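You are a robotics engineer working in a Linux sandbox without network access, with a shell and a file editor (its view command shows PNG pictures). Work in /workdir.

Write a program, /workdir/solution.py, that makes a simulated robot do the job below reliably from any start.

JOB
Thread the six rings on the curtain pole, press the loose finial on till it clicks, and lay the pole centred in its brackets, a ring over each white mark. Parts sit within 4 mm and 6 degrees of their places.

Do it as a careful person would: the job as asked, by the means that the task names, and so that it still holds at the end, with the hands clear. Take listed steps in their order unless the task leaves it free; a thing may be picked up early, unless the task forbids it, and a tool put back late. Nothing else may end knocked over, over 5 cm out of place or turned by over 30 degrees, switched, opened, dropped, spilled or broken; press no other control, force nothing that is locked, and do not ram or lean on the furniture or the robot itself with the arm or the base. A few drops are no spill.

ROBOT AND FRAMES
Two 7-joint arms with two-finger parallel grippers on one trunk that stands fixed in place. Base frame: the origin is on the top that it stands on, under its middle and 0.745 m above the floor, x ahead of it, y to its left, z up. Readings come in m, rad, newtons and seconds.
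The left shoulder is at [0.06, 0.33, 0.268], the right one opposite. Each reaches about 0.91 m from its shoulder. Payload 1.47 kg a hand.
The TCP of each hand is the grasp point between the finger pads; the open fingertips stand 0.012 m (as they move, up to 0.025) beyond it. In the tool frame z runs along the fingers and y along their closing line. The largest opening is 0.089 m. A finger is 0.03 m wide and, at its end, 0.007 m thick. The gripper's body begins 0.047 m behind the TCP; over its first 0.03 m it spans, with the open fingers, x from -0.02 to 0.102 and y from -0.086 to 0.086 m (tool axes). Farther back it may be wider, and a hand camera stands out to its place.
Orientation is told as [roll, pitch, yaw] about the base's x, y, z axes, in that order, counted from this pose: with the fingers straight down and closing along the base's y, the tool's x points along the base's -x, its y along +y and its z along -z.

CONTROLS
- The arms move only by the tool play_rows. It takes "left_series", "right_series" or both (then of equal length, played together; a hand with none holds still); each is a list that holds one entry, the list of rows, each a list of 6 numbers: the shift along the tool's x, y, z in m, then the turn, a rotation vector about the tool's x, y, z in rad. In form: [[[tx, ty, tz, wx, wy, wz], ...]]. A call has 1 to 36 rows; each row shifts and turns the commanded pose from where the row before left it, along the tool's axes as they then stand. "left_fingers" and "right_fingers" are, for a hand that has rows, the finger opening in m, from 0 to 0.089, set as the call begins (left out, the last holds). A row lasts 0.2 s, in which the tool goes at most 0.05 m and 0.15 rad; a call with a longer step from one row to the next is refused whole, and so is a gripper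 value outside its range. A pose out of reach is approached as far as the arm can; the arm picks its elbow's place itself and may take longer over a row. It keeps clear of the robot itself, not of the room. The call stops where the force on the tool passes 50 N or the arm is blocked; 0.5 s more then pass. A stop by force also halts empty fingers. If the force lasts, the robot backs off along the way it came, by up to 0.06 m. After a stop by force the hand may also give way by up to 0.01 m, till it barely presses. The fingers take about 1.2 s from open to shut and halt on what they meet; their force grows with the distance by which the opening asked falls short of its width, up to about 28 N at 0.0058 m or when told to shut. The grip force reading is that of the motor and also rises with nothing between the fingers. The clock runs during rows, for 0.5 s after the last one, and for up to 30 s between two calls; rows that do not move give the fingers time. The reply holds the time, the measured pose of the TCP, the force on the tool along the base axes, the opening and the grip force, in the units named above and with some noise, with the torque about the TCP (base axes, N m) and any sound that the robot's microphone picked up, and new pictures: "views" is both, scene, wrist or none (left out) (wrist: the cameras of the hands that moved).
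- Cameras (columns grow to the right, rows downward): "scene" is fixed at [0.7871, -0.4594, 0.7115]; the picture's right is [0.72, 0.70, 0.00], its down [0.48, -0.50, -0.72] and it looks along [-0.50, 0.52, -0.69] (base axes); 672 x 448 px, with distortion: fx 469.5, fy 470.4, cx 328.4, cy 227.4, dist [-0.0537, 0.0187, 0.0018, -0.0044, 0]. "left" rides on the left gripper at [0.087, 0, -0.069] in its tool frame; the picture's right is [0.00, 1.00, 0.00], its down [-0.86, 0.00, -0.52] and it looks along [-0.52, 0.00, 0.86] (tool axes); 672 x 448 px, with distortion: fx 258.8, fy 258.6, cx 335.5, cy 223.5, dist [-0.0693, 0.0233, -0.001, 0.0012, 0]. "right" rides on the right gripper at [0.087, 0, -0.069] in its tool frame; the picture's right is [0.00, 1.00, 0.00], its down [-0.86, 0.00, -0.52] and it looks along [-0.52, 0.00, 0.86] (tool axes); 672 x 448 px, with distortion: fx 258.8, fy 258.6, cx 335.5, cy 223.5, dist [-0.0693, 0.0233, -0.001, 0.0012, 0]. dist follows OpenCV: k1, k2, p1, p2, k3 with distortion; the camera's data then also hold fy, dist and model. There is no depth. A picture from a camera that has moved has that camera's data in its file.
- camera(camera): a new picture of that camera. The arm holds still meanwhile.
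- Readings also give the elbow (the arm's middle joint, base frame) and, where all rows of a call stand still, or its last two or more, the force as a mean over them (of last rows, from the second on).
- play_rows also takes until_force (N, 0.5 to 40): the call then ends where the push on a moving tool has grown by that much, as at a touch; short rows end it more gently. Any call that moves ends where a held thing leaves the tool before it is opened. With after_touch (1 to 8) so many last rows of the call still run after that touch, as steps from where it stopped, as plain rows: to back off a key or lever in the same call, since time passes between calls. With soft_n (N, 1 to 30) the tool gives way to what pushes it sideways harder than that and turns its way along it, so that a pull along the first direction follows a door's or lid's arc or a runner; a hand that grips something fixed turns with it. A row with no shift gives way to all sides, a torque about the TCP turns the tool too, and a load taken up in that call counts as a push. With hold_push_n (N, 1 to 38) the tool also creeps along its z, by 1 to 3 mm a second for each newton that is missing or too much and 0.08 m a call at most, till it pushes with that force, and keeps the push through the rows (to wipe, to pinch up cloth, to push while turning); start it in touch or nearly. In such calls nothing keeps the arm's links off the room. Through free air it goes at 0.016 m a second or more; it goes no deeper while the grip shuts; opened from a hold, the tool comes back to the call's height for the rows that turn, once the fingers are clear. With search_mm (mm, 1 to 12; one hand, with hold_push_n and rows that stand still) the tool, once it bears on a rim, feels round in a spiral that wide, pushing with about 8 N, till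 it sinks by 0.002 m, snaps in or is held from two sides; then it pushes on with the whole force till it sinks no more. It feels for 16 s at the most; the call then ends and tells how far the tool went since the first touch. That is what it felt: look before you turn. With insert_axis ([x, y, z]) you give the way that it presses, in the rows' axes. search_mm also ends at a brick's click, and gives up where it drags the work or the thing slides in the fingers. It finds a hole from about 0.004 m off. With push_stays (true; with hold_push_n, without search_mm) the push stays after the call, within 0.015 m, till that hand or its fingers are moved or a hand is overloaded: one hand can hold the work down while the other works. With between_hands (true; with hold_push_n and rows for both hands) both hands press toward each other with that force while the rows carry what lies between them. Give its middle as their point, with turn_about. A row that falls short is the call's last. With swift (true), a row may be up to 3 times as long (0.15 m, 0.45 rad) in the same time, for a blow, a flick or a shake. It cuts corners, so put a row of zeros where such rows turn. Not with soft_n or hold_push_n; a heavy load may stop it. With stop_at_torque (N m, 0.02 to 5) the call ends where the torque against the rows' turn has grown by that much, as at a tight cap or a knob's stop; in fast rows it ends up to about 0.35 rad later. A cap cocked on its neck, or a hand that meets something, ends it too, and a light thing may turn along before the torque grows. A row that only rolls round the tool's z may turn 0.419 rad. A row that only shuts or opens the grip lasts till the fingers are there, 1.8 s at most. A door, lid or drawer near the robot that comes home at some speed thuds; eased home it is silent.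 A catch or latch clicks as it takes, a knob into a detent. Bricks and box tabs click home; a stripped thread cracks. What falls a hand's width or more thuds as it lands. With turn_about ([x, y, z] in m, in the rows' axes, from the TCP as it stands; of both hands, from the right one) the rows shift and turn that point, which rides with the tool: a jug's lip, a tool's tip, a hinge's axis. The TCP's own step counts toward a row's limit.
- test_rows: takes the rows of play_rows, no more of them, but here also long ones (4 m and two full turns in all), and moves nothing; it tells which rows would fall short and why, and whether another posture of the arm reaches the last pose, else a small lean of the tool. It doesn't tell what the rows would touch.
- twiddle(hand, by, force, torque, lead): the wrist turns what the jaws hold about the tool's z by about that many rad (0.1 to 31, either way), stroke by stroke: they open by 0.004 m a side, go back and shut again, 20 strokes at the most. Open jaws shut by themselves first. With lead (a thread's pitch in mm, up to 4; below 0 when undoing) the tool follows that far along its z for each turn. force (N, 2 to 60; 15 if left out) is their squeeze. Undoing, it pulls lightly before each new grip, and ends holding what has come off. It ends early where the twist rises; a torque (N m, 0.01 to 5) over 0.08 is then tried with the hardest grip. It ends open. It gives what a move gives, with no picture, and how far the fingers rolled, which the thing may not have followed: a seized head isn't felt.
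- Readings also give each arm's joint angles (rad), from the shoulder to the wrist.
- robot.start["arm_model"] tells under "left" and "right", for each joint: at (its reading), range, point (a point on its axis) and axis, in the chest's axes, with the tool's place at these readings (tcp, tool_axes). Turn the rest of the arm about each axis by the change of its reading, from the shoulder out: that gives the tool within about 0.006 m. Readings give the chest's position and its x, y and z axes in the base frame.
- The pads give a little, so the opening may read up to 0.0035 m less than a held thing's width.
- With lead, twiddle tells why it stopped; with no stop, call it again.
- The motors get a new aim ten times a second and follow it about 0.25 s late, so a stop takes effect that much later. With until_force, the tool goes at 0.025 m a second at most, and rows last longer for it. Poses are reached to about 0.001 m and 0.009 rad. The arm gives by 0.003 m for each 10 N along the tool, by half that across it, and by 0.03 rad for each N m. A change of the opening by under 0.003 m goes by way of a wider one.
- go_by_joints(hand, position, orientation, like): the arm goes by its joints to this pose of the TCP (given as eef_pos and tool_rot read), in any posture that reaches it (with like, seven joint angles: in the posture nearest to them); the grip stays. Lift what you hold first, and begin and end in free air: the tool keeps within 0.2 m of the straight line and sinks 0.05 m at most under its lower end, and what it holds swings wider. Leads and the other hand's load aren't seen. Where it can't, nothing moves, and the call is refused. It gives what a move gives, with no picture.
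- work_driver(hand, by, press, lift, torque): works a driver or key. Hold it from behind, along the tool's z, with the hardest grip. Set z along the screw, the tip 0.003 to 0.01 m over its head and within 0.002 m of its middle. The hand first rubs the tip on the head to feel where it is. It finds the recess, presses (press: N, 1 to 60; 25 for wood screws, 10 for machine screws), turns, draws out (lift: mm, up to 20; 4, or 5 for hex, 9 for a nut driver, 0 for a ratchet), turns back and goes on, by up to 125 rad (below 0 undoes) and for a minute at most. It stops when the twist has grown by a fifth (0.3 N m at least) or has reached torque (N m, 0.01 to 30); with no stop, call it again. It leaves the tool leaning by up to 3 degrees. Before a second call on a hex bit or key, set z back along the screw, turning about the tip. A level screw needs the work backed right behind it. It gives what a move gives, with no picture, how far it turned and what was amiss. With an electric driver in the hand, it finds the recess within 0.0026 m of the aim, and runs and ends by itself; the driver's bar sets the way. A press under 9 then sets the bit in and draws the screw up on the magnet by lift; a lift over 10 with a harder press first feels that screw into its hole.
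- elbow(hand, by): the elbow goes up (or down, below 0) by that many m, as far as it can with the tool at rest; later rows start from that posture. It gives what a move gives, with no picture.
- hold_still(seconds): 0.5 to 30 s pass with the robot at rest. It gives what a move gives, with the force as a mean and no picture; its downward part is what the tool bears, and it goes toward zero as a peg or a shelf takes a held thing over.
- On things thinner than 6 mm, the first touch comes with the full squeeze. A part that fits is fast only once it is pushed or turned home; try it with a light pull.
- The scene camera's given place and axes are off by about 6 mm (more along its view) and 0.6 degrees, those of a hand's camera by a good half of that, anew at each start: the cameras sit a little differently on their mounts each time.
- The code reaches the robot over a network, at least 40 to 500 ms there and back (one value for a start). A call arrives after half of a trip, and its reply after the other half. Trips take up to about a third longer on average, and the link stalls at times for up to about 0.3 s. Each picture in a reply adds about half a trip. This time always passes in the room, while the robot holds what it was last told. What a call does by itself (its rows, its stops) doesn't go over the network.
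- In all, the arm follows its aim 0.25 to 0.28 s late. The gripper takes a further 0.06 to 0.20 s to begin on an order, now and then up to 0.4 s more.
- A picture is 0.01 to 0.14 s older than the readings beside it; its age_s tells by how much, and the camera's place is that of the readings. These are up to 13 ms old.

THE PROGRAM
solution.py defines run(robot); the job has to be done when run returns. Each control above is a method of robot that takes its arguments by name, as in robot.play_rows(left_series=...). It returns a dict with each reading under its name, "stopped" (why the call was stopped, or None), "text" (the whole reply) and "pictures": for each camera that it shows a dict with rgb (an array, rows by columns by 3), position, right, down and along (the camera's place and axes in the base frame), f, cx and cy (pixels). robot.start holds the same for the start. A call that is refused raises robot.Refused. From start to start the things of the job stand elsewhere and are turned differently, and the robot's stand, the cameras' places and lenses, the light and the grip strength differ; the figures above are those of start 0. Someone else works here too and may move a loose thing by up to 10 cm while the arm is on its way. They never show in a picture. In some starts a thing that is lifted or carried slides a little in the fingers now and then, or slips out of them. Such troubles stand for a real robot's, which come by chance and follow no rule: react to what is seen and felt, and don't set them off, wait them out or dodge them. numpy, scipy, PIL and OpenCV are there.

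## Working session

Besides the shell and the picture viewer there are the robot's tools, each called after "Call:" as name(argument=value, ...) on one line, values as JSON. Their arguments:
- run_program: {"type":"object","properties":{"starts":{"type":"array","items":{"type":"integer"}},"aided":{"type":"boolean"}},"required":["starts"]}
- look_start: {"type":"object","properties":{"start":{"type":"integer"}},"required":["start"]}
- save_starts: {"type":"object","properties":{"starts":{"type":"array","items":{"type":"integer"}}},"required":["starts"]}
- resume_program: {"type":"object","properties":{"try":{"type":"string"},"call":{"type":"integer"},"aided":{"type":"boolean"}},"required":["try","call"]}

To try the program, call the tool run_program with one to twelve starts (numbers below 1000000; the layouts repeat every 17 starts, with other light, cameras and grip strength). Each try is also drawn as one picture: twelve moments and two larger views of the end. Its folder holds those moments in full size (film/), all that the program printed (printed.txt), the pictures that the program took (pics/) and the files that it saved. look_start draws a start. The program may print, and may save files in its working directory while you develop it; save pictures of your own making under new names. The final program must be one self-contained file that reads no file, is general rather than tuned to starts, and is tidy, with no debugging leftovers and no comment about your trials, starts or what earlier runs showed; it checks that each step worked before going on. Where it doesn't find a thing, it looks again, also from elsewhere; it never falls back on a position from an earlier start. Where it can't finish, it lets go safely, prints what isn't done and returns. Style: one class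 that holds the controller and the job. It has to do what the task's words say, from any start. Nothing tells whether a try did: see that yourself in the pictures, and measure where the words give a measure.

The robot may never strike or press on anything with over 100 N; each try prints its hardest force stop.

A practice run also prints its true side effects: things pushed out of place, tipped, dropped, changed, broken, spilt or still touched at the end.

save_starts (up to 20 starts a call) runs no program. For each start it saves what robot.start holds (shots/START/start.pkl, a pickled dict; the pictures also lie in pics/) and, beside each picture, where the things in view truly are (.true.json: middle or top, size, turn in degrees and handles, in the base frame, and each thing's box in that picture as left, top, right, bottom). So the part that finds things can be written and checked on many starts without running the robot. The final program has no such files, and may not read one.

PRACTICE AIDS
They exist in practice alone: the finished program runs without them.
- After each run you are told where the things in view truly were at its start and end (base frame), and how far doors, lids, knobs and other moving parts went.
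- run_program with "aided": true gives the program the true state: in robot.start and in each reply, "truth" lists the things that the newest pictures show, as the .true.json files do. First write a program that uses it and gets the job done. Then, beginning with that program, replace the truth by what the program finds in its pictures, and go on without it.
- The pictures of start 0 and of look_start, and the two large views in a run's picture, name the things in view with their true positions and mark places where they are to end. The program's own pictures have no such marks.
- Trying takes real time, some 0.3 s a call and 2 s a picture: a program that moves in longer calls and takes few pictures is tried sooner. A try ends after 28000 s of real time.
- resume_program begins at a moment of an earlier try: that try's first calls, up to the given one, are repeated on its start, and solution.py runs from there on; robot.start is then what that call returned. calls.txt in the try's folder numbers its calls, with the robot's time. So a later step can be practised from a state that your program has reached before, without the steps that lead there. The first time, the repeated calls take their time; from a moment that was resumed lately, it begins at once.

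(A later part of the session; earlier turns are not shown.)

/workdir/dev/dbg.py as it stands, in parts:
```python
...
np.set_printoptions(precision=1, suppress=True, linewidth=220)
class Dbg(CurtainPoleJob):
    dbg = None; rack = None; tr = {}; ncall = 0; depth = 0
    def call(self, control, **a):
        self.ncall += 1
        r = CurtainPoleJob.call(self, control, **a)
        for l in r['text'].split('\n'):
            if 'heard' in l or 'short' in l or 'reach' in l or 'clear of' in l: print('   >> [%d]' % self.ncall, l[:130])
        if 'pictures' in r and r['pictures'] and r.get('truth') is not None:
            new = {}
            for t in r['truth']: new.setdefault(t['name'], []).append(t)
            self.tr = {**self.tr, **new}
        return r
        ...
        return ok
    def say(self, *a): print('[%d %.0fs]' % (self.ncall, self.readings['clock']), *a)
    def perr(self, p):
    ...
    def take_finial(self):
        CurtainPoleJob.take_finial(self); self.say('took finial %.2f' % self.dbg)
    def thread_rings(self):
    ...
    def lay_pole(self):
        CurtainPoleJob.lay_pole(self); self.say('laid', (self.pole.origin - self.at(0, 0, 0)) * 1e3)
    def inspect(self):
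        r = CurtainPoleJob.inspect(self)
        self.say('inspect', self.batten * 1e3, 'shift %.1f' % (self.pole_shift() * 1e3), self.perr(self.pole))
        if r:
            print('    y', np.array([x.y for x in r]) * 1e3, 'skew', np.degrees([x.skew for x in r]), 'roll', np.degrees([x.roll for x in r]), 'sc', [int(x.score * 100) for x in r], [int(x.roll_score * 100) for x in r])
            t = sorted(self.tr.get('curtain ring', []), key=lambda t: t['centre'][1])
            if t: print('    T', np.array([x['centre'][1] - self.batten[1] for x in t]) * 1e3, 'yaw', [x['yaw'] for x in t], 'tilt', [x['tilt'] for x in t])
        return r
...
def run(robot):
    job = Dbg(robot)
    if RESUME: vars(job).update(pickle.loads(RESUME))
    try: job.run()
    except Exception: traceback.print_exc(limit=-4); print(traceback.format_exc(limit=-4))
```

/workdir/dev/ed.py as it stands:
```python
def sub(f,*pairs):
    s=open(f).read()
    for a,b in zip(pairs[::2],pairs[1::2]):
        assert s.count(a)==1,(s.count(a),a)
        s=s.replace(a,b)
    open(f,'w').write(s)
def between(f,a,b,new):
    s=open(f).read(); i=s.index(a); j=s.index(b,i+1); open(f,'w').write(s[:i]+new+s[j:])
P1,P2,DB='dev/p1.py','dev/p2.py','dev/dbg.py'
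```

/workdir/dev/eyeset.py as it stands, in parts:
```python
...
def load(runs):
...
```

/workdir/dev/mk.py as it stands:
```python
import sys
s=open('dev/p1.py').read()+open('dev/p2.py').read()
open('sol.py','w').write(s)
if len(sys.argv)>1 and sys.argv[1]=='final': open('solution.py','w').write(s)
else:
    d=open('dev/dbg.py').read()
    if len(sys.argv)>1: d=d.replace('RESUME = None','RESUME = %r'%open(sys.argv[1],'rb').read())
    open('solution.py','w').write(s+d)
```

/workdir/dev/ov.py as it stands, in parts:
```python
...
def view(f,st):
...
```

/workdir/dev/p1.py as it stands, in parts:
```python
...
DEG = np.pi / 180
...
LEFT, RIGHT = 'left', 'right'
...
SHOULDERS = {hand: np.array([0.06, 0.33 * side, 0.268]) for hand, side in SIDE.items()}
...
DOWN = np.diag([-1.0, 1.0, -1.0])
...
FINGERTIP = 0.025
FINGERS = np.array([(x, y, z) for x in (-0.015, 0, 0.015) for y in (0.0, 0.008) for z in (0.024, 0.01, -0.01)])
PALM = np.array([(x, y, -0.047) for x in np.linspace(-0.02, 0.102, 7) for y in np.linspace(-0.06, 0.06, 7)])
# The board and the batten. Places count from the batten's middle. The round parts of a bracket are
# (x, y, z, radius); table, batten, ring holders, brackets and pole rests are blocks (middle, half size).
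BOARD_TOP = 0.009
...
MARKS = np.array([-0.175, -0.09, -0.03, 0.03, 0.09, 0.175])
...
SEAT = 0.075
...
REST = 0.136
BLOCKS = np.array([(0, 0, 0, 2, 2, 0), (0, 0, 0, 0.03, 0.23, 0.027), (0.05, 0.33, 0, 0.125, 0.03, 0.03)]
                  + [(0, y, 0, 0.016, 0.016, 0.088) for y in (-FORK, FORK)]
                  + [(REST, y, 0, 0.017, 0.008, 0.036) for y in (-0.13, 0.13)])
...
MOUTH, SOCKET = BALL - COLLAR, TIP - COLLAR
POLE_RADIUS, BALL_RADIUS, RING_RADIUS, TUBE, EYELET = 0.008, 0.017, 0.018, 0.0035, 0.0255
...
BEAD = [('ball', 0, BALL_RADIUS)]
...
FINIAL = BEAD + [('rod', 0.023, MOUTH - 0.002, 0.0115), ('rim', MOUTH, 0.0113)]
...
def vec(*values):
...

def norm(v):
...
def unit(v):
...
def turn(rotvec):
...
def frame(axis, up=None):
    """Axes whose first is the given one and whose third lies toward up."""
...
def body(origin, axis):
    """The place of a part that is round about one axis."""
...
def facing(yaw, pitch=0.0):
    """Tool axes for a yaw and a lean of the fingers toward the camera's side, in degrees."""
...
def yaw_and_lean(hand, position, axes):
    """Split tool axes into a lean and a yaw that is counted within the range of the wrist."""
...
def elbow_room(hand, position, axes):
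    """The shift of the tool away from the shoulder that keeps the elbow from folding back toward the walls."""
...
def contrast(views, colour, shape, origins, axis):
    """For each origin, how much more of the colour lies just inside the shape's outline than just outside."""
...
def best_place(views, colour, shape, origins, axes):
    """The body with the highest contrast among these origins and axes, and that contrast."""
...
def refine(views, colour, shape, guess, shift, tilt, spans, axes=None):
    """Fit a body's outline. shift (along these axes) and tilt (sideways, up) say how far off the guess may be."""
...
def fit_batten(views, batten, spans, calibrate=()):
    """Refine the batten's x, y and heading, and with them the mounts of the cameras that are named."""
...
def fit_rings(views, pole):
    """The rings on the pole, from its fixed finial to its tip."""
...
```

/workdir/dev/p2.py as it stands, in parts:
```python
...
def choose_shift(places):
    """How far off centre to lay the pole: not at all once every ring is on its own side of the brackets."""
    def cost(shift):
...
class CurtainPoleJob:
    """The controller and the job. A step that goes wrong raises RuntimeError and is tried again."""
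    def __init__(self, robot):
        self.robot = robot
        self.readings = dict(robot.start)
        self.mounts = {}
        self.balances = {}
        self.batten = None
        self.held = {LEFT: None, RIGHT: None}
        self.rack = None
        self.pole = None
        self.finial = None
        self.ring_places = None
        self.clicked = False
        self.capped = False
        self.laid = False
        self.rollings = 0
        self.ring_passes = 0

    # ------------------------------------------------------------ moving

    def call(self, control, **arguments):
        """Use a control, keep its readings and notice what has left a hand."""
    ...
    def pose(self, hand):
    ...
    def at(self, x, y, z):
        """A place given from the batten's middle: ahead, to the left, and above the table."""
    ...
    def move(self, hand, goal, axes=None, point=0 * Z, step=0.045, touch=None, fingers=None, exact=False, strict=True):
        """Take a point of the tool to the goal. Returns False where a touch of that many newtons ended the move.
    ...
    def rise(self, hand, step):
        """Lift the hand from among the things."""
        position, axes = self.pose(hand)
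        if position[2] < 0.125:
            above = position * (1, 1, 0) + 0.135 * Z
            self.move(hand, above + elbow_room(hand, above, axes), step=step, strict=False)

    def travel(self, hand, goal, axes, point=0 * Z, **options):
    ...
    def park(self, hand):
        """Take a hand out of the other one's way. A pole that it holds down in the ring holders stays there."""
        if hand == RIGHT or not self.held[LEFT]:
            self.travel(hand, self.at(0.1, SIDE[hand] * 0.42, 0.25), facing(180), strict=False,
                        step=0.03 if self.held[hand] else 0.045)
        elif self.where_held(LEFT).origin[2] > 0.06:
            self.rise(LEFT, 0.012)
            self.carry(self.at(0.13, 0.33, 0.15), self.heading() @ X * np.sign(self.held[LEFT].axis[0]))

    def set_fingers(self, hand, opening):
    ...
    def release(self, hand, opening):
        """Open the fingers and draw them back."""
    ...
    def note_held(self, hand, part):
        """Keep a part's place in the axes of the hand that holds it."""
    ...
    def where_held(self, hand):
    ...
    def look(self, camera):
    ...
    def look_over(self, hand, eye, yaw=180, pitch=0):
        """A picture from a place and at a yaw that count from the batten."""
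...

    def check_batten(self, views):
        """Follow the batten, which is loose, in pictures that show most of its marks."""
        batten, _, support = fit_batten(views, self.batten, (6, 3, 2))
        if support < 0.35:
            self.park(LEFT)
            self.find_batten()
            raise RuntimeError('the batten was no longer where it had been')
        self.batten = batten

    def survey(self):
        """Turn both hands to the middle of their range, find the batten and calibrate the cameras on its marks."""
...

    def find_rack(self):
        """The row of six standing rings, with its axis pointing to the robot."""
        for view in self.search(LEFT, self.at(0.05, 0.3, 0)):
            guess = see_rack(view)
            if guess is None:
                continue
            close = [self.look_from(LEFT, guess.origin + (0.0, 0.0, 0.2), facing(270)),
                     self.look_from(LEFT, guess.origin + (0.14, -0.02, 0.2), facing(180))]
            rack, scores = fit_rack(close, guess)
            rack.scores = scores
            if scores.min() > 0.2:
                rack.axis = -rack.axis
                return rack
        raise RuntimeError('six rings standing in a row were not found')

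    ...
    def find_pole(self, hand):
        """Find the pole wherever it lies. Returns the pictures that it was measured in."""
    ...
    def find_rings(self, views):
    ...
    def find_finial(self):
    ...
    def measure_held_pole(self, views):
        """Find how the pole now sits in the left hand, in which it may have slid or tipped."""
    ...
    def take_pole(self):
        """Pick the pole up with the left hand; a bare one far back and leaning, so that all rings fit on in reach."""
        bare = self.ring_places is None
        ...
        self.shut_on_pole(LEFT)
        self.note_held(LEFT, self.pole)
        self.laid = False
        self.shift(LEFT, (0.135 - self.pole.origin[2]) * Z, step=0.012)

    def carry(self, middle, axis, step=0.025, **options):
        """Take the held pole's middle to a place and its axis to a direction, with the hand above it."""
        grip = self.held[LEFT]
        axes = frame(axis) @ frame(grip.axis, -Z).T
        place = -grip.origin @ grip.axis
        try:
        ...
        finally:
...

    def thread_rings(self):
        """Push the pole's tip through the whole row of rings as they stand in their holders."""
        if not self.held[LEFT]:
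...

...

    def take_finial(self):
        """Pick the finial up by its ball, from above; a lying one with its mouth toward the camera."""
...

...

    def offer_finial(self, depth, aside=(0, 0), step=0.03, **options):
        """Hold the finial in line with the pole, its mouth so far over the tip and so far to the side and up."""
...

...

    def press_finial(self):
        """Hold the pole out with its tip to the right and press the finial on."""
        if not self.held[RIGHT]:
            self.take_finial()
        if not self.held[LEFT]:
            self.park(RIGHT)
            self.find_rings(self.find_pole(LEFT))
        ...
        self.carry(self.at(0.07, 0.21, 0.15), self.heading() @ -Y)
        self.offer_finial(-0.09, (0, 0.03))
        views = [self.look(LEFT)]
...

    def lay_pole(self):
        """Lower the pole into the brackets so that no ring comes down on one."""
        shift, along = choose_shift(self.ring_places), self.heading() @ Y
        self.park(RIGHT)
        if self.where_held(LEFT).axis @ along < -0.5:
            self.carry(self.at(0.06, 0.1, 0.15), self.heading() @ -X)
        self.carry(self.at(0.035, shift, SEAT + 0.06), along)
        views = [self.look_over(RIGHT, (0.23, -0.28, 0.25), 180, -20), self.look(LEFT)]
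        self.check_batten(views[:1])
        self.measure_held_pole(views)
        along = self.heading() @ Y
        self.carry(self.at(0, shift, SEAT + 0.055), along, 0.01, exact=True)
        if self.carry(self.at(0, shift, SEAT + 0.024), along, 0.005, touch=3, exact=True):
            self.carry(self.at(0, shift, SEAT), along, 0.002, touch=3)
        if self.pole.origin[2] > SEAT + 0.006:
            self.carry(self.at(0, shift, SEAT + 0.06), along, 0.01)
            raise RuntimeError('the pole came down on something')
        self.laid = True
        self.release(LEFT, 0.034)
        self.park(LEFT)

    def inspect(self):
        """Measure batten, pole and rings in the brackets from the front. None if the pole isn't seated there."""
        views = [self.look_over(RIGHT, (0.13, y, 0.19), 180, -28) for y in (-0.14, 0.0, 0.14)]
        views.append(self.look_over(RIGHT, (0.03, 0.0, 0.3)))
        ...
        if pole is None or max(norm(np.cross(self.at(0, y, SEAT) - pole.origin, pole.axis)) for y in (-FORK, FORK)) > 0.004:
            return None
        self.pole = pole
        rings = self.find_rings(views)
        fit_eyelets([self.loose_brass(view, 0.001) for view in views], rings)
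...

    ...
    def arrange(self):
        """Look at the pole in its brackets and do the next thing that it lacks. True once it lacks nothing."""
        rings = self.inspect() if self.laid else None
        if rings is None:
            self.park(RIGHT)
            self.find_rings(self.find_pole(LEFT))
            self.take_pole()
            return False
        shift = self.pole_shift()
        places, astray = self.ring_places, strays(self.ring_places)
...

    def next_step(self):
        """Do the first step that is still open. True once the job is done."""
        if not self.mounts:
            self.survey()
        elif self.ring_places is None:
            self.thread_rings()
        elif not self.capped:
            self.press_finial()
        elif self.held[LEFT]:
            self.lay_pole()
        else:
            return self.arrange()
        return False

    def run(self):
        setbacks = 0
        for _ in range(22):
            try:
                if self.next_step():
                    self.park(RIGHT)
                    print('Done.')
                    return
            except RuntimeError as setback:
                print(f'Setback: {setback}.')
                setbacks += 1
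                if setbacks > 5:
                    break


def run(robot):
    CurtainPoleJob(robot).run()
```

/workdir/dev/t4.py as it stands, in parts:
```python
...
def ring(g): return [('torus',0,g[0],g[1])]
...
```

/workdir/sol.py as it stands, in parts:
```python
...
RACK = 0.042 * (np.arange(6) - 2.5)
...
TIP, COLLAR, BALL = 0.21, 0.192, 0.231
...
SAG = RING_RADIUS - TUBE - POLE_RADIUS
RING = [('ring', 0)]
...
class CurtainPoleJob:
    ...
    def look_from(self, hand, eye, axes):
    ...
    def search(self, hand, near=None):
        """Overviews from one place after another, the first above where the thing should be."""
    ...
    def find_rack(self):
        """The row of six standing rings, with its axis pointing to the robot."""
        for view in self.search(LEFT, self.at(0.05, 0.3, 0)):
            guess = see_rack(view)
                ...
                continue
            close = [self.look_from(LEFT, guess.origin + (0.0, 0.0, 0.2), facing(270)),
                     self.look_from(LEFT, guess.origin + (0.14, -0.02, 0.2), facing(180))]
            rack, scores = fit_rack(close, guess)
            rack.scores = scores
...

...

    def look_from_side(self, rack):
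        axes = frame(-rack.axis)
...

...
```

View /workdir/tmp/a.png

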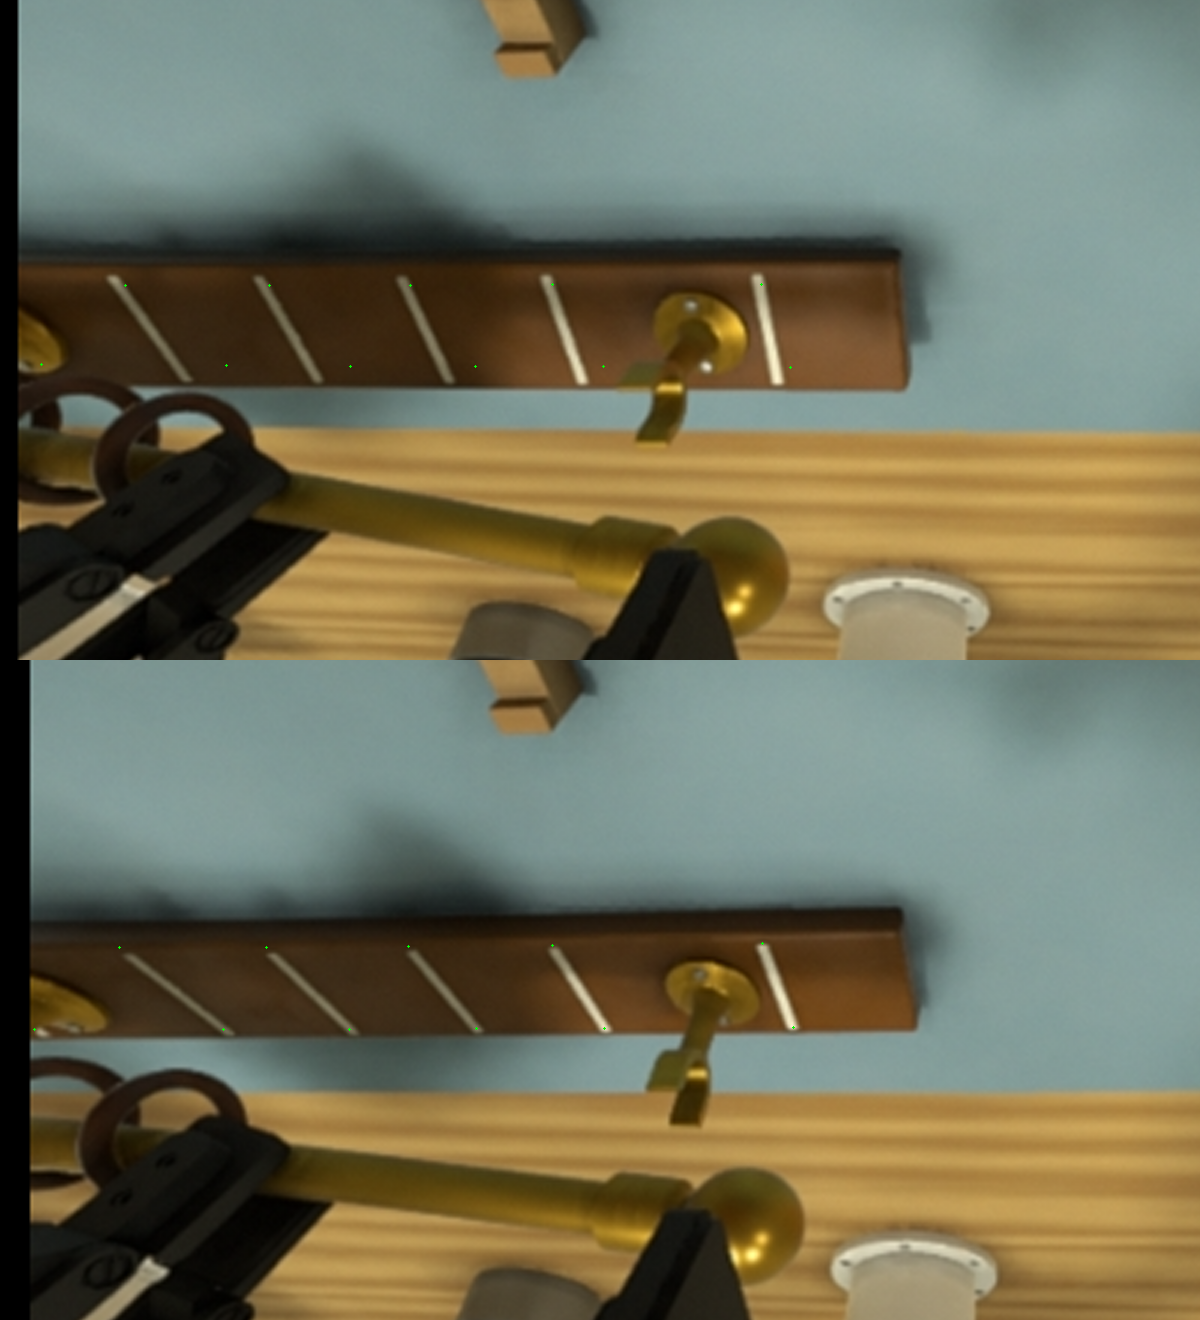

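```bash
cd /workdir && cat > dev/e10.py <<'E'
import sys; sys.path.insert(0,'dev')
from ed import *
sub(P1,"""BLOCKS = np.array([(0, 0, 0, 2, 2, 0), (0, 0, 0, 0.03, 0.23, 0.027), (0.05, 0.33, 0, 0.125, 0.03, 0.03)]
""","""BLOCKS = np.array([(0, 0, 0, 2, 2, 0), (0.05, 0, 0, 0.15, 0.39, BOARD_TOP), (0, 0, 0, 0.03, 0.23, 0.027)]
                  + [(0.05, 0.33, 0, 0.125, 0.03, 0.03)]
""",
"table, batten, ring holders, brackets and pole rests are blocks (middle, half size).","table, board, batten, ring holders, brackets and rests are blocks (middle, half size).",
"FINGERS = np.array([(x, y, z) for x in (-0.015, 0, 0.015) for y in (0.0, 0.008) for z in (0.024, 0.01, -0.01)])",
"FINGER = np.array([(x, y, z) for x in (-0.015, 0, 0.015) for y in (0.0, 0.008) for z in (0.024, 0.01, -0.01)])")
sub(P2,"""            above = position * (1, 1, 0) + 0.135 * Z
""","""            above = position * (1, 1, 0) + 0.15 * Z
""","""        self.finial = None
""","""        self.finial = None
        self.finial_grip = None
""",
"""        self.shift(LEFT, (0.135 - self.pole.origin[2]) * Z, step=0.012)
""","""        self.shift(LEFT, (0.15 - self.pole.origin[2]) * Z, step=0.012)
""")
between(P2,"    def take_finial(self","    def offer_finial(self",'''    def clearance(self, points):
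        """How near these points come to the table or to what stands on it."""
        places = (points - self.at(0, 0, 0)) @ self.heading()
        return (np.abs(places[:, None] - BLOCKS[:, :3]) - BLOCKS[:, 3:]).max(-1).min()

    def rate_finial_grip(self, yaw, pitch, depth):
        """A grip on the finial and its cost. It is fit for pressing if it holds the ball with the mouth in sight."""
        axes = facing(yaw, pitch)
        across, askew, ahead = self.finial.axis @ axes
        lengthwise = abs(askew) > 0.7
        grip = SimpleNamespace(axes=axes, point=depth * Z, width=2 * BALL_RADIUS, spot=self.finial.origin,
                               fit=not lengthwise and -10 * DEG < np.arctan2(across, ahead) < 97 * DEG)
        if lengthwise:
            grip.width, grip.spot = BALL_RADIUS + MOUTH, grip.spot + (MOUTH - BALL_RADIUS) / 2 * self.finial.axis
        position = grip.spot - axes @ grip.point
        fingers = np.vstack([(FINGER + (grip.width / 2 + gap) * Y) * (1, side, 1)
                             for gap in (0, 0.007) for side in (1, -1)])
        off_middle = abs(yaw_and_lean(RIGHT, position, axes)[2] - np.pi) / DEG
        grip.cost = (2000 * max(0.002 - self.clearance(position + fingers @ axes.T), 0)
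                     + 300 * max(0.012 - self.clearance(position + PALM @ axes.T), 0)
                     + 150 * norm(elbow_room(RIGHT, position - 0.06 * axes[:, 2], axes))
                     + max(off_middle - 160, 0) + off_middle / 600 + abs(pitch) / 60 + 100 * depth
                     + 2 * abs(askew) + 4 * (not grip.fit))
        return grip

    def take_finial(self):
        """Pick the finial up. Where no fit grip has room, it is first moved to a free part of the board."""
        self.park(LEFT)
        self.find_finial()
        yaws = np.arange(0, 360, 15)
        if self.finial.axis[2] > -0.7:
            heading = np.degrees(np.arctan2(*self.finial.axis[1::-1]))
            yaws = heading + vec(0, 12, -12, 24, -24, 90, -90, 180, 168, 192, 156, 204)
        grip = self.finial_grip = min((self.rate_finial_grip(yaw, pitch, depth) for yaw in yaws
                                       for pitch in range(-45, 46, 5) for depth in (0.01, 0.013, 0.016)),
                                      key=lambda grip: grip.cost)
        above = (grip.spot - 0.07 * grip.axes[:, 2]) * (1, 1, 0) + 0.15 * Z
        self.travel(RIGHT, above + elbow_room(RIGHT, above, grip.axes), grip.axes, fingers=grip.width + 0.014)
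        self.move(RIGHT, grip.spot, grip.axes, grip.point + 0.05 * Z, step=0.02, exact=True)
        if contrast([self.look(RIGHT)], 'brass', BEAD, self.finial.origin, Z)[0] < 0.4:
            raise RuntimeError('the finial is no longer where it was')
        self.move(RIGHT, grip.spot, grip.axes, grip.point, step=0.004, touch=4)
        if abs(self.set_fingers(RIGHT, 0.0) - grip.width) > 0.004:
            self.release(RIGHT, grip.width + 0.014)
            raise RuntimeError('the fingers missed the finial')
        self.note_held(RIGHT, self.finial)
        self.held[RIGHT].origin[1] -= (grip.spot - self.pose(RIGHT)[0]) @ grip.axes[:, 1]
        self.shift(RIGHT, 0.04 * Z, step=0.012)
        if not grip.fit:
            self.put_finial_down()

    def put_finial_down(self):
        """Set the finial on the free end of the board, leaning as it did when it was picked up."""
        grip, place = self.finial_grip, self.at(0.1, -0.3, BOARD_TOP + BALL_RADIUS)
        was, now = (np.arctan2(*(spot - SHOULDERS[RIGHT])[1::-1]) for spot in (grip.spot, place))
        axes, ball = turn(Z * (now - was)) @ grip.axes, self.held[RIGHT].origin
        self.travel(RIGHT, place + 0.11 * Z, axes, ball, step=0.03)
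        self.move(RIGHT, place + 0.035 * Z, axes, ball, step=0.015)
        self.move(RIGHT, place - 0.002 * Z, axes, ball, step=0.003, touch=3)
        self.finial = self.where_held(RIGHT)
        self.release(RIGHT, grip.width + 0.014)

    def measure_held_finial(self, view):
        """Find how the finial now sits in the right hand; its distance from the camera is kept as it was gripped."""
        finial = self.where_held(RIGHT)
        axes = frame(unit(finial.origin - view.eye), self.pose(RIGHT)[1][:, 1])
        ball, _ = refine([view], 'brass', BEAD, finial, (0.0002, 0.003, 0.001), 1e-5, (12, 6, 3), axes)
        tilts, own = np.arange(-0.48, 0.49, 0.06), frame(finial.axis)
        finial, _ = best_place([view], 'brass', FINIAL[1:], ball.origin,
                               [unit(own @ (1, side, up)) for side in tilts for up in tilts])
        finial, support = refine([view], 'brass', FINIAL, finial, (0.0002, 0.002, 0.001), 0.1, (6, 3, 2, 2), axes)
        finial.support = support
        self.note_held(RIGHT, finial)
        return finial

''')
between(P2,"    def press_finial(self","        self.offer_finial(-0.09",'''    def press_finial(self):
        """Hold the pole out with its tip to the right and press the finial on."""
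        self.travel(RIGHT, self.at(0.07, -0.25, 0.2), facing(200), step=0.03)
        self.lift_pole(0.14)
        self.carry(self.at(0.07, 0.21, 0.15), self.heading() @ -Y)
''')
sub(P2,"""    def thread_rings(self):
""","""    def lift_pole(self, height):
        \"\"\"Raise the held pole straight up, slowly at first, to at least that height.\"\"\"
        pole = self.where_held(LEFT)
        for level, step in ((0.07, 0.005), (height, 0.015)):
            if pole.origin[2] < level - 0.01:
                self.carry(pole.origin * (1, 1, 0) + level * Z, pole.axis * (1, 1, 0), step)

    def put_pole_down(self):
        self.lift_pole(0.21)
        self.turn_pole_to_the_left()
        self.carry(self.at(REST, 0, 0.21), self.heading() @ Y)
        self.carry(self.at(REST, 0, 0.035), self.heading() @ Y, 0.005, touch=3)
        self.release(LEFT, 0.034)

    def turn_pole_to_the_left(self):
        \"\"\"Swing a tip that points to the right round by the robot's side, high enough for a pole that tips.\"\"\"
        if self.where_held(LEFT).axis[1] < -0.5:
            self.carry(self.at(0.1, 0.1, 0.21), self.heading() @ -X)

    def thread_rings(self):
""",
"""        grip = self.held[LEFT]
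        axes = frame(axis) @""","""        grip, axis = self.held[LEFT], unit(axis)
        axes = frame(axis) @""",
"""            self.rise(LEFT, 0.012)
            self.carry(self.at(0.13, 0.33, 0.15),""","""            height = 0.21 if self.capped else 0.15
            self.lift_pole(height)
            self.carry(self.at(0.13, 0.33, height),""")
between(P2,"    def lay_pole(self","        self.laid = True",'''    def lay_pole(self):
        """Lower the pole into the brackets so that no ring comes down on one."""
        self.park(RIGHT)
        if abs(self.where_held(LEFT).axis[1] - 1) > 0.05:
            self.lift_pole(0.21)
            self.turn_pole_to_the_left()
            self.carry(self.at(0, 0, 0.21), self.heading() @ Y)
        self.carry(self.at(0, 0, 0.17), self.heading() @ Y, 0.015)
        views = [self.look_over(RIGHT, (0.24, -0.25, 0.29), 180, -22),
                 self.look_over(RIGHT, (0.24, -0.06, 0.29), 155, -25), self.look(LEFT)]
        self.check_batten(views[:2])
        rings = fit_rings(views[:2], self.measure_held_pole(views))
        self.dbg = rings
        if len(rings) == len(MARKS) and min(ring.score for ring in rings) > 0.3:
            self.ring_places = np.array([ring.place for ring in rings])
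        shift, along = choose_shift(self.ring_places), self.heading() @ Y
        self.carry(self.at(0, shift, SEAT + 0.06), along, 0.012)
        self.measure_held_pole([self.look(RIGHT), self.look(LEFT)])
        if self.carry(self.at(0, shift, SEAT + 0.024), along, 0.005, touch=3, exact=True):
            self.carry(self.at(0, shift, SEAT), along, 0.002, touch=3)
        if self.pole.origin[2] > SEAT + 0.006:
            self.carry(self.at(0, shift, SEAT + 0.06), along, 0.01)
            raise RuntimeError('the pole came down on something')
''')
between(P2,"    def next_step(self","def run(robot)",'''    def next_step(self):
        """Do the first step that is still open. True once the job is done."""
        if not self.mounts:
            self.survey()
        elif self.ring_places is None:
            self.thread_rings()
        elif self.laid:
            return self.arrange()
        elif not self.held[LEFT]:
            self.park(RIGHT)
            self.find_rings(self.find_pole(LEFT))
            self.take_pole()
        elif self.capped:
            self.lay_pole()
        elif self.held[RIGHT]:
            self.press_finial()
        else:
            self.take_finial()
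        return False

    def attempt(self, step, *arguments):
        """Do a step and return its result; a setback is reported and counted instead."""
        try:
            return step(*arguments)
        except RuntimeError as setback:
            print(f'Setback: {setback}.')
            self.setbacks += 1
            return None

    def clear_hand(self, hand):
        if not self.held[hand] and self.readings[hand + '_width'] < 0.02:
            self.set_fingers(hand, 0.03)
        self.park(hand)

    def give_up(self):
        """Put down what the hands hold and tell what is not done."""
        for hand, put_down in ((RIGHT, self.put_finial_down), (LEFT, self.put_pole_down)):
            if self.held[hand]:
                self.attempt(put_down)
                self.attempt(self.park, hand)
        parts = {'threading the rings': self.ring_places is not None, 'pressing the finial on': self.capped,
                 'laying the pole in its brackets': self.laid, 'centring the pole and its rings': False}
        print('Not done: ' + ', '.join(part for part, done in parts.items() if not done) + '.')

    def run(self):
        for _ in range(32):
            done = self.attempt(self.next_step)
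            if done is not False and self.batten is not None:
                for hand in (RIGHT, LEFT):
                    self.attempt(self.clear_hand, hand)
            if done:
                print('Done: the pole lies centred in its brackets, with a ring over each mark.')
                return
            if self.setbacks > 8:
                break
        self.give_up()


''')
sub(P2,"""        self.ring_passes = 0

""","""        self.ring_passes = 0
        self.setbacks = 0

""","""        rings = self.inspect() if self.laid else None
        if rings is None:
            self.park(RIGHT)
            self.find_rings(self.find_pole(LEFT))
            self.take_pole()
            return False
""","""        rings = self.inspect()
""",
'''from the front. None if the pole isn't seated there."""''','''from the front."""''',
"""            return None
        self.pole = pole
""","""            self.laid = False
            raise RuntimeError('the pole is not seated in its brackets')
        self.pole = pole
""")
s=open(DB).read()
s=s.replace("""    def call(self, control, **a):
        self.ncall += 1
        r = CurtainPoleJob.call(self, control, **a)
""","""    def call(self, control, **a):
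        self.ncall += 1
        try: r = CurtainPoleJob.call(self, control, **a)
        finally:
            q = self.readings
            with open('arms.txt', 'a') as f: f.write(' '.join([str(self.ncall), control] + ['%.3f' % v for h in (LEFT, RIGHT) for k in ('_eef_pos', '_tool_rot', '_elbow', '_joint angles', '_ft_force', '_moment') for v in q[h + k]]) + '\\n')
""").replace("print('   >> [%d]' % self.ncall, l[:130])","log('   >> [%d]' % self.ncall, l[:130])").replace("def say(self, *a): print(","def say(self, *a): log(").replace("print('    y'","log('    y'").replace("print('    T'","log('    T'")
s=s.replace("class Dbg(","""import builtins
def log(*a):
    with open('log.txt', 'a') as f: builtins.print(*a, file=f)
def print(*a):
    log(*a); builtins.print(str(a[0])[:150] if 'Traceback' not in str(a[0]) else a[0])
class Dbg(""")
s=s.replace("CurtainPoleJob.take_finial(self); self.say('took finial %.2f' % self.dbg)","""try: CurtainPoleJob.take_finial(self)
        finally:
            g = self.finial_grip
            if g: self.say('finial grip', np.degrees(Rotation.from_matrix(g.axes @ DOWN).as_euler('xyz')), g.point * 1e3, g.width, g.fit, '%.2f' % g.cost)""")
s=s.replace("CurtainPoleJob.lay_pole(self); self.say('laid', (self.pole.origin - self.at(0, 0, 0)) * 1e3)","""old = self.ring_places; self.dbg = []
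        try: CurtainPoleJob.lay_pole(self)
        finally: self.say('lay', (self.pole.origin - self.at(0, 0, 0)) * 1e3, 'rings', old * 1e3, np.array([r.place for r in self.dbg]) * 1e3, [int(r.score * 100) for r in self.dbg])""")
s=s.replace("""    def find_rack(self):""","""    def check_batten(self, views):
        b, _, sup = fit_batten(views, self.batten, (6, 3, 2)); self.say('  batten', (b - self.batten) * (1e3, 1e3, 57.3), '%.2f' % sup); CurtainPoleJob.check_batten(self, views)
    def find_rack(self):""")
s=s.replace("traceback.print_exc(limit=-4); print(","print(")
open(DB,'w').write(s)
E
python3 dev/e10.py && python3 dev/mk.py && cat > dev/t20.py <<'E'
from ov import *
import time
job=CurtainPoleJob(SimpleNamespace(start={}))
def best(f):
    job.finial=f
    yaws = np.arange(0, 360, 15)
    if f.axis[2] > -0.7:
        heading = np.degrees(np.arctan2(*f.axis[1::-1]))
        yaws = heading + vec(0, 12, -12, 24, -24, 90, -90, 180, 168, 192, 156, 204)
    g=min((job.rate_finial_grip(yaw, pitch, depth) for yaw in yaws for pitch in range(-45, 46, 5) for depth in (0.01, 0.013, 0.016)),key=lambda g:g.cost)
    pos=g.spot-g.axes@g.point
    fing=np.vstack([(FINGER + (g.width / 2 + gap) * Y) * (1, side, 1) for gap in (0, 0.007) for side in (1, -1)])
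    return '%s d%.0f w%.0f fit=%d cost %.1f fing %.1f palm %.0f room %.0f'%(np.degrees(Rotation.from_matrix(g.axes @ DOWN).as_euler('xyz'))[1:],g.point[2]*1e3,g.width*1e3,g.fit,g.cost,job.clearance(pos+fing@g.axes.T)*1e3,job.clearance(pos+PALM@g.axes.T)*1e3,1e3*norm(elbow_room(RIGHT,pos-.06*g.axes[:,2],g.axes)))
t0=time.time()
for s in range(17):
    t=json.load(open(f'shots/{s}/pics/000_scene.true.json')); t=t if isinstance(t,list) else t['things']
    b=[x for x in t if 'batten' in x['name']][0]['centre']; f=[x for x in t if 'finial' in x['name']]
    if not f: print(s,'none'); continue
    f=f[0]; job.batten=vec(b[0],b[1],0)
    print(s,np.array(f['centre'])*1e3,best(body(vec(*f['centre'])+.011*Z,-Z)) if f['tilt']<10 else best(body(vec(*f['centre'])+(0,-.011,.002),(0,1,-.15))))
print(time.time()-t0)
job.batten=vec(.295,-.09,0)
for p in ((.165,-.2,.017),(.295+.047,-.1,.026),(.295-.047,-.24,.026),(.295+.05,-.24,.026),(.295+.08,-.2,.026)):
    for h in range(0,360,45):
        a=vec(np.cos(h*DEG),np.sin(h*DEG),-.15)
        if job.clearance(np.array([p+.039*unit(a)])+[0,0,.005])<.011: continue
        print(p,h,best(body(p,a)))
E
python3 dev/t20.py
```

```text
0 [ 210. -149.   37.] [ -10. -135.] d10 w34 fit=1 cost 1.2 fing 21.9 palm 34 room 0
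1 [ 463. -183.   37.] [   0. -165.] d10 w34 fit=1 cost 1.0 fing 15.2 palm 36 room 0
2 [ 351. -498.   37.] [  0. 150.] d10 w34 fit=1 cost 1.0 fing 25.0 palm 78 room 0
3 [ 284. -431.   37.] [-10. 150.] d10 w34 fit=1 cost 1.2 fing 22.6 palm 63 room 0
4 [ 480. -377.   37.] [  0. 180.] d10 w34 fit=1 cost 1.0 fing 25.0 palm 61 room 0
5 [ 534. -444.   37.] [  0. 165.] d10 w34 fit=1 cost 1.0 fing 25.0 palm 88 room 0
6 [ 355. -538.   28.] [  0. 150.] d10 w34 fit=1 cost 1.0 fing 22.8 palm 87 room 0
7 [ 392. -375.   37.] [  0. 165.] d10 w34 fit=1 cost 1.0 fing 20.2 palm 56 room 0
8 [ 315. -216.   37.] [  -5. -150.] d10 w34 fit=1 cost 1.1 fing 21.1 palm 19 room 0
9 [ 451. -478.   37.] [  0. 165.] d10 w34 fit=1 cost 1.0 fing 25.0 palm 78 room 0
10 [ 401. -561.   15.] [  0. -90.] d10 w34 fit=1 cost 1.2 fing 3.0 palm 65 room 0
11 [ 416. -378.   37.] [  0. 165.] d10 w34 fit=1 cost 1.0 fing 18.2 palm 36 room 0
12 [ 353. -439.   37.] [  0. 165.] d10 w34 fit=1 cost 1.0 fing 25.0 palm 78 room 0
13 [ 324. -292.   37.] [ -10. -105.] d10 w34 fit=1 cost 1.3 fing 6.9 palm 13 room 0
14 [ 408. -508.   37.] [  0. 150.] d10 w34 fit=1 cost 1.0 fing 25.0 palm 93 room 0
15 [ 412. -602.   28.] [  0. 135.] d10 w34 fit=1 cost 1.0 fing 25.0 palm 87 room 0
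16 [ 481. -382.   37.] [  0. 180.] d10 w34 fit=1 cost 1.0 fing 25.0 palm 78 room 0
5.103302955627441
(0.165, -0.2, 0.017) 90 [20.  0.] d10 w56 fit=0 cost 7.5 fing 2.2 palm 53 room 0
(0.165, -0.2, 0.017) 135 [ 35. -33.] d10 w34 fit=1 cost 2.2 fing 2.3 palm 26 room 0
(0.165, -0.2, 0.017) 180 [25. -0.] d10 w34 fit=1 cost 1.6 fing 2.0 palm 51 room 0
(0.165, -0.2, 0.017) 225 [25. 21.] d10 w34 fit=1 cost 2.5 fing 2.0 palm 39 room 0
(0.165, -0.2, 0.017) 270 [ 35. 114.] d16 w34 fit=1 cost 4.3 fing 1.4 palm 40 room 0
(0.34199999999999997, -0.1, 0.026) 0 [  0. 180.] d10 w34 fit=1 cost 1.1 fing 2.0 palm 52 room 0
(0.34199999999999997, -0.1, 0.026) 45 [ -35. -159.] d16 w34 fit=0 cost 9.5 fing 1.1 palm 10 room 0
(0.34199999999999997, -0.1, 0.026) 90 [  0. 180.] d13 w56 fit=0 cost 7.3 fing 2.0 palm 57 room 0
(0.34199999999999997, -0.1, 0.026) 270 [   0. -180.] d13 w56 fit=0 cost 7.3 fing 2.0 palm 48 room 0
(0.34199999999999997, -0.1, 0.026) 315 [ 35. -21.] d16 w34 fit=0 cost 9.1 fing 1.1 palm 44 room 0
(0.248, -0.24, 0.026) 90 [10.  0.] d13 w56 fit=0 cost 12.5 fing 1.7 palm 1 room 6
(0.248, -0.24, 0.026) 135 [ 45. 159.] d16 w34 fit=0 cost 19.2 fing 0.3 palm 26 room 56
(0.248, -0.24, 0.026) 180 [15. -0.] d13 w34 fit=1 cost 7.1 fing 1.7 palm -4 room 0
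(0.248, -0.24, 0.026) 225 [ -30. -159.] d16 w34 fit=0 cost 24.0 fing -3.3 palm -10 room 0
(0.248, -0.24, 0.026) 270 [10. -0.] d13 w56 fit=0 cost 13.7 fing 1.7 palm 1 room 14
(0.345, -0.24, 0.026) 0 [  0. 180.] d10 w34 fit=1 cost 1.0 fing 3.0 palm 14 room 0
(0.345, -0.24, 0.026) 45 [ -35. -159.] d16 w34 fit=0 cost 12.4 fing 1.1 palm 0 room 0
(0.345, -0.24, 0.026) 90 [  0. 180.] d13 w56 fit=0 cost 7.3 fing 4.4 palm 14 room 0
(0.345, -0.24, 0.026) 270 [   0. -180.] d13 w56 fit=0 cost 7.3 fing 4.4 palm 14 room 0
(0.345, -0.24, 0.026) 315 [ 40. -21.] d16 w34 fit=0 cost 8.8 fing 1.2 palm 25 room 0
(0.375, -0.2, 0.026) 0 [  0. 180.] d10 w34 fit=1 cost 1.0 fing 3.0 palm 44 room 0
(0.375, -0.2, 0.026) 45 [   0. -135.] d10 w34 fit=1 cost 1.0 fing 3.0 palm 36 room 0
(0.375, -0.2, 0.026) 90 [   0. -102.] d10 w34 fit=1 cost 1.5 fing 3.0 palm 17 room 0
(0.375, -0.2, 0.026) 135 [ 25. -45.] d16 w34 fit=1 cost 2.2 fing 3.4 palm 14 room 0
(0.375, -0.2, 0.026) 180 [15. -0.] d13 w34 fit=1 cost 1.8 fing 2.5 palm 17 room 0
(0.375, -0.2, 0.026) 225 [15. 45.] d13 w34 fit=1 cost 1.8 fing 2.5 palm 17 room 0
(0.375, -0.2, 0.026) 270 [25. 90.] d16 w34 fit=1 cost 2.2 fing 3.4 palm 13 room 0
(0.375, -0.2, 0.026) 315 [  0. 147.] d10 w34 fit=1 cost 1.5 fing 3.0 palm 15 room 0
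```

```bash
cd /workdir && cat > dev/e11.py <<'E'
import sys; sys.path.insert(0,'dev')
from ed import *
between(P2,"    def thread_rings(self","    def look_from_side(self",'''    def aim_pole(self, tip, lift, step, **options):
        """Hold the pole in line with the row of rings, its tip at that place in the row and so much above it."""
        rack = self.rack
        return self.carry(rack.origin + (tip - TIP) * rack.axis + (0.0025 + lift) * Z, rack.axis, step, **options)

    def thread_rings(self):
        """Push the pole's tip through the whole row of rings as they stand in their holders."""
        if not self.held[LEFT]:
            self.park(RIGHT)
            self.rack = self.find_rack(LEFT)
            self.find_pole(LEFT)
            self.take_pole()
        elif self.where_held(LEFT).origin[2] < 0.06:
            self.aim_pole(RACK[0] - 0.025, 0, 0.005)
        self.aim_pole(RACK[0] - 0.025, 0.11, 0.025)
        self.look_from_side(self.rack)
        self.measure_held_pole([self.look(RIGHT), self.look(LEFT)])
        self.aim_pole(RACK[0] - 0.025, 0.035, 0.015)
        rack = self.rack
        centres = rack.origin - RACK[:, None] * rack.axis
        for tip in (RACK[0] - 0.015, RACK[2] + 0.015, RACK[5] + 0.034):
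            views = [self.look(RIGHT), self.look(LEFT)]
            self.dbg = contrast(views[:1], 'wood', RING, centres, rack.axis)
            if self.dbg.min() < 0.15:
                self.aim_pole(RACK[0] - 0.025, 0, 0.005)
                self.rack = self.find_rack(RIGHT)
                raise RuntimeError('the rings were no longer where they had been')
            pole = self.measure_held_pole(views)
            self.aim_pole((pole.origin - rack.origin) @ rack.axis + TIP, 0, 0.008, exact=True)
            if not self.aim_pole(tip, 0, 0.005, touch=3):
                raise RuntimeError('the pole met a ring')
        views = [self.look(RIGHT), self.look(LEFT)]
        pole = self.measure_held_pole(views)
        places = (centres - pole.origin) @ pole.axis
        off_axis = norm(centres - pole.origin - places[:, None] * pole.axis)
        self.dbg = contrast(views[:1], 'wood', RING, centres, rack.axis), off_axis
        if off_axis.max() > SAG + 0.001 or places.max() > COLLAR - 0.008:
            raise RuntimeError('the pole is not through all rings')
        self.ring_places = np.sort(places)

''')
sub(P2,"    def find_rack(self):","    def find_rack(self, hand):",
"for view in self.search(LEFT, self.at(0.05, 0.3, 0)):","for view in self.search(hand, self.at(0.05, 0.3 if hand == LEFT else 0.15, 0)):",
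"""            close = [self.look_from(LEFT, guess.origin + (0.0, 0.0, 0.2), facing(270)),
                     self.look_from(LEFT, guess.origin + (0.14, -0.02, 0.2), facing(180))]
""","""            close = [self.look_from(hand, guess.origin + eye, facing(yaw)) for eye, yaw in stands[hand]]
""",
"""        for view in self.search(hand, self.at(0.05, 0.3 if""","""        stands = {LEFT: (((0.0, 0.0, 0.2), 270), ((0.14, -0.02, 0.2), 180)),
                  RIGHT: (((0.0, -0.14, 0.2), 90), ((0.08, -0.2, 0.17), 120))}
        for view in self.search(hand, self.at(0.05, 0.3 if""")
sub(DB,"""    def find_rack(self):
        r = CurtainPoleJob.find_rack(self);""","""    def aim_pole(self, *a, **k):
        self.say('  aim', a, self.dbg * 100 if isinstance(self.dbg, np.ndarray) else ''); return CurtainPoleJob.aim_pole(self, *a, **k)
    def find_rack(self, hand):
        r = CurtainPoleJob.find_rack(self, hand);""")
E
python3 dev/e11.py && python3 dev/mk.py && python3 -m pyflakes sol.py
```

```text
python3.13: No module named pyflakes
```

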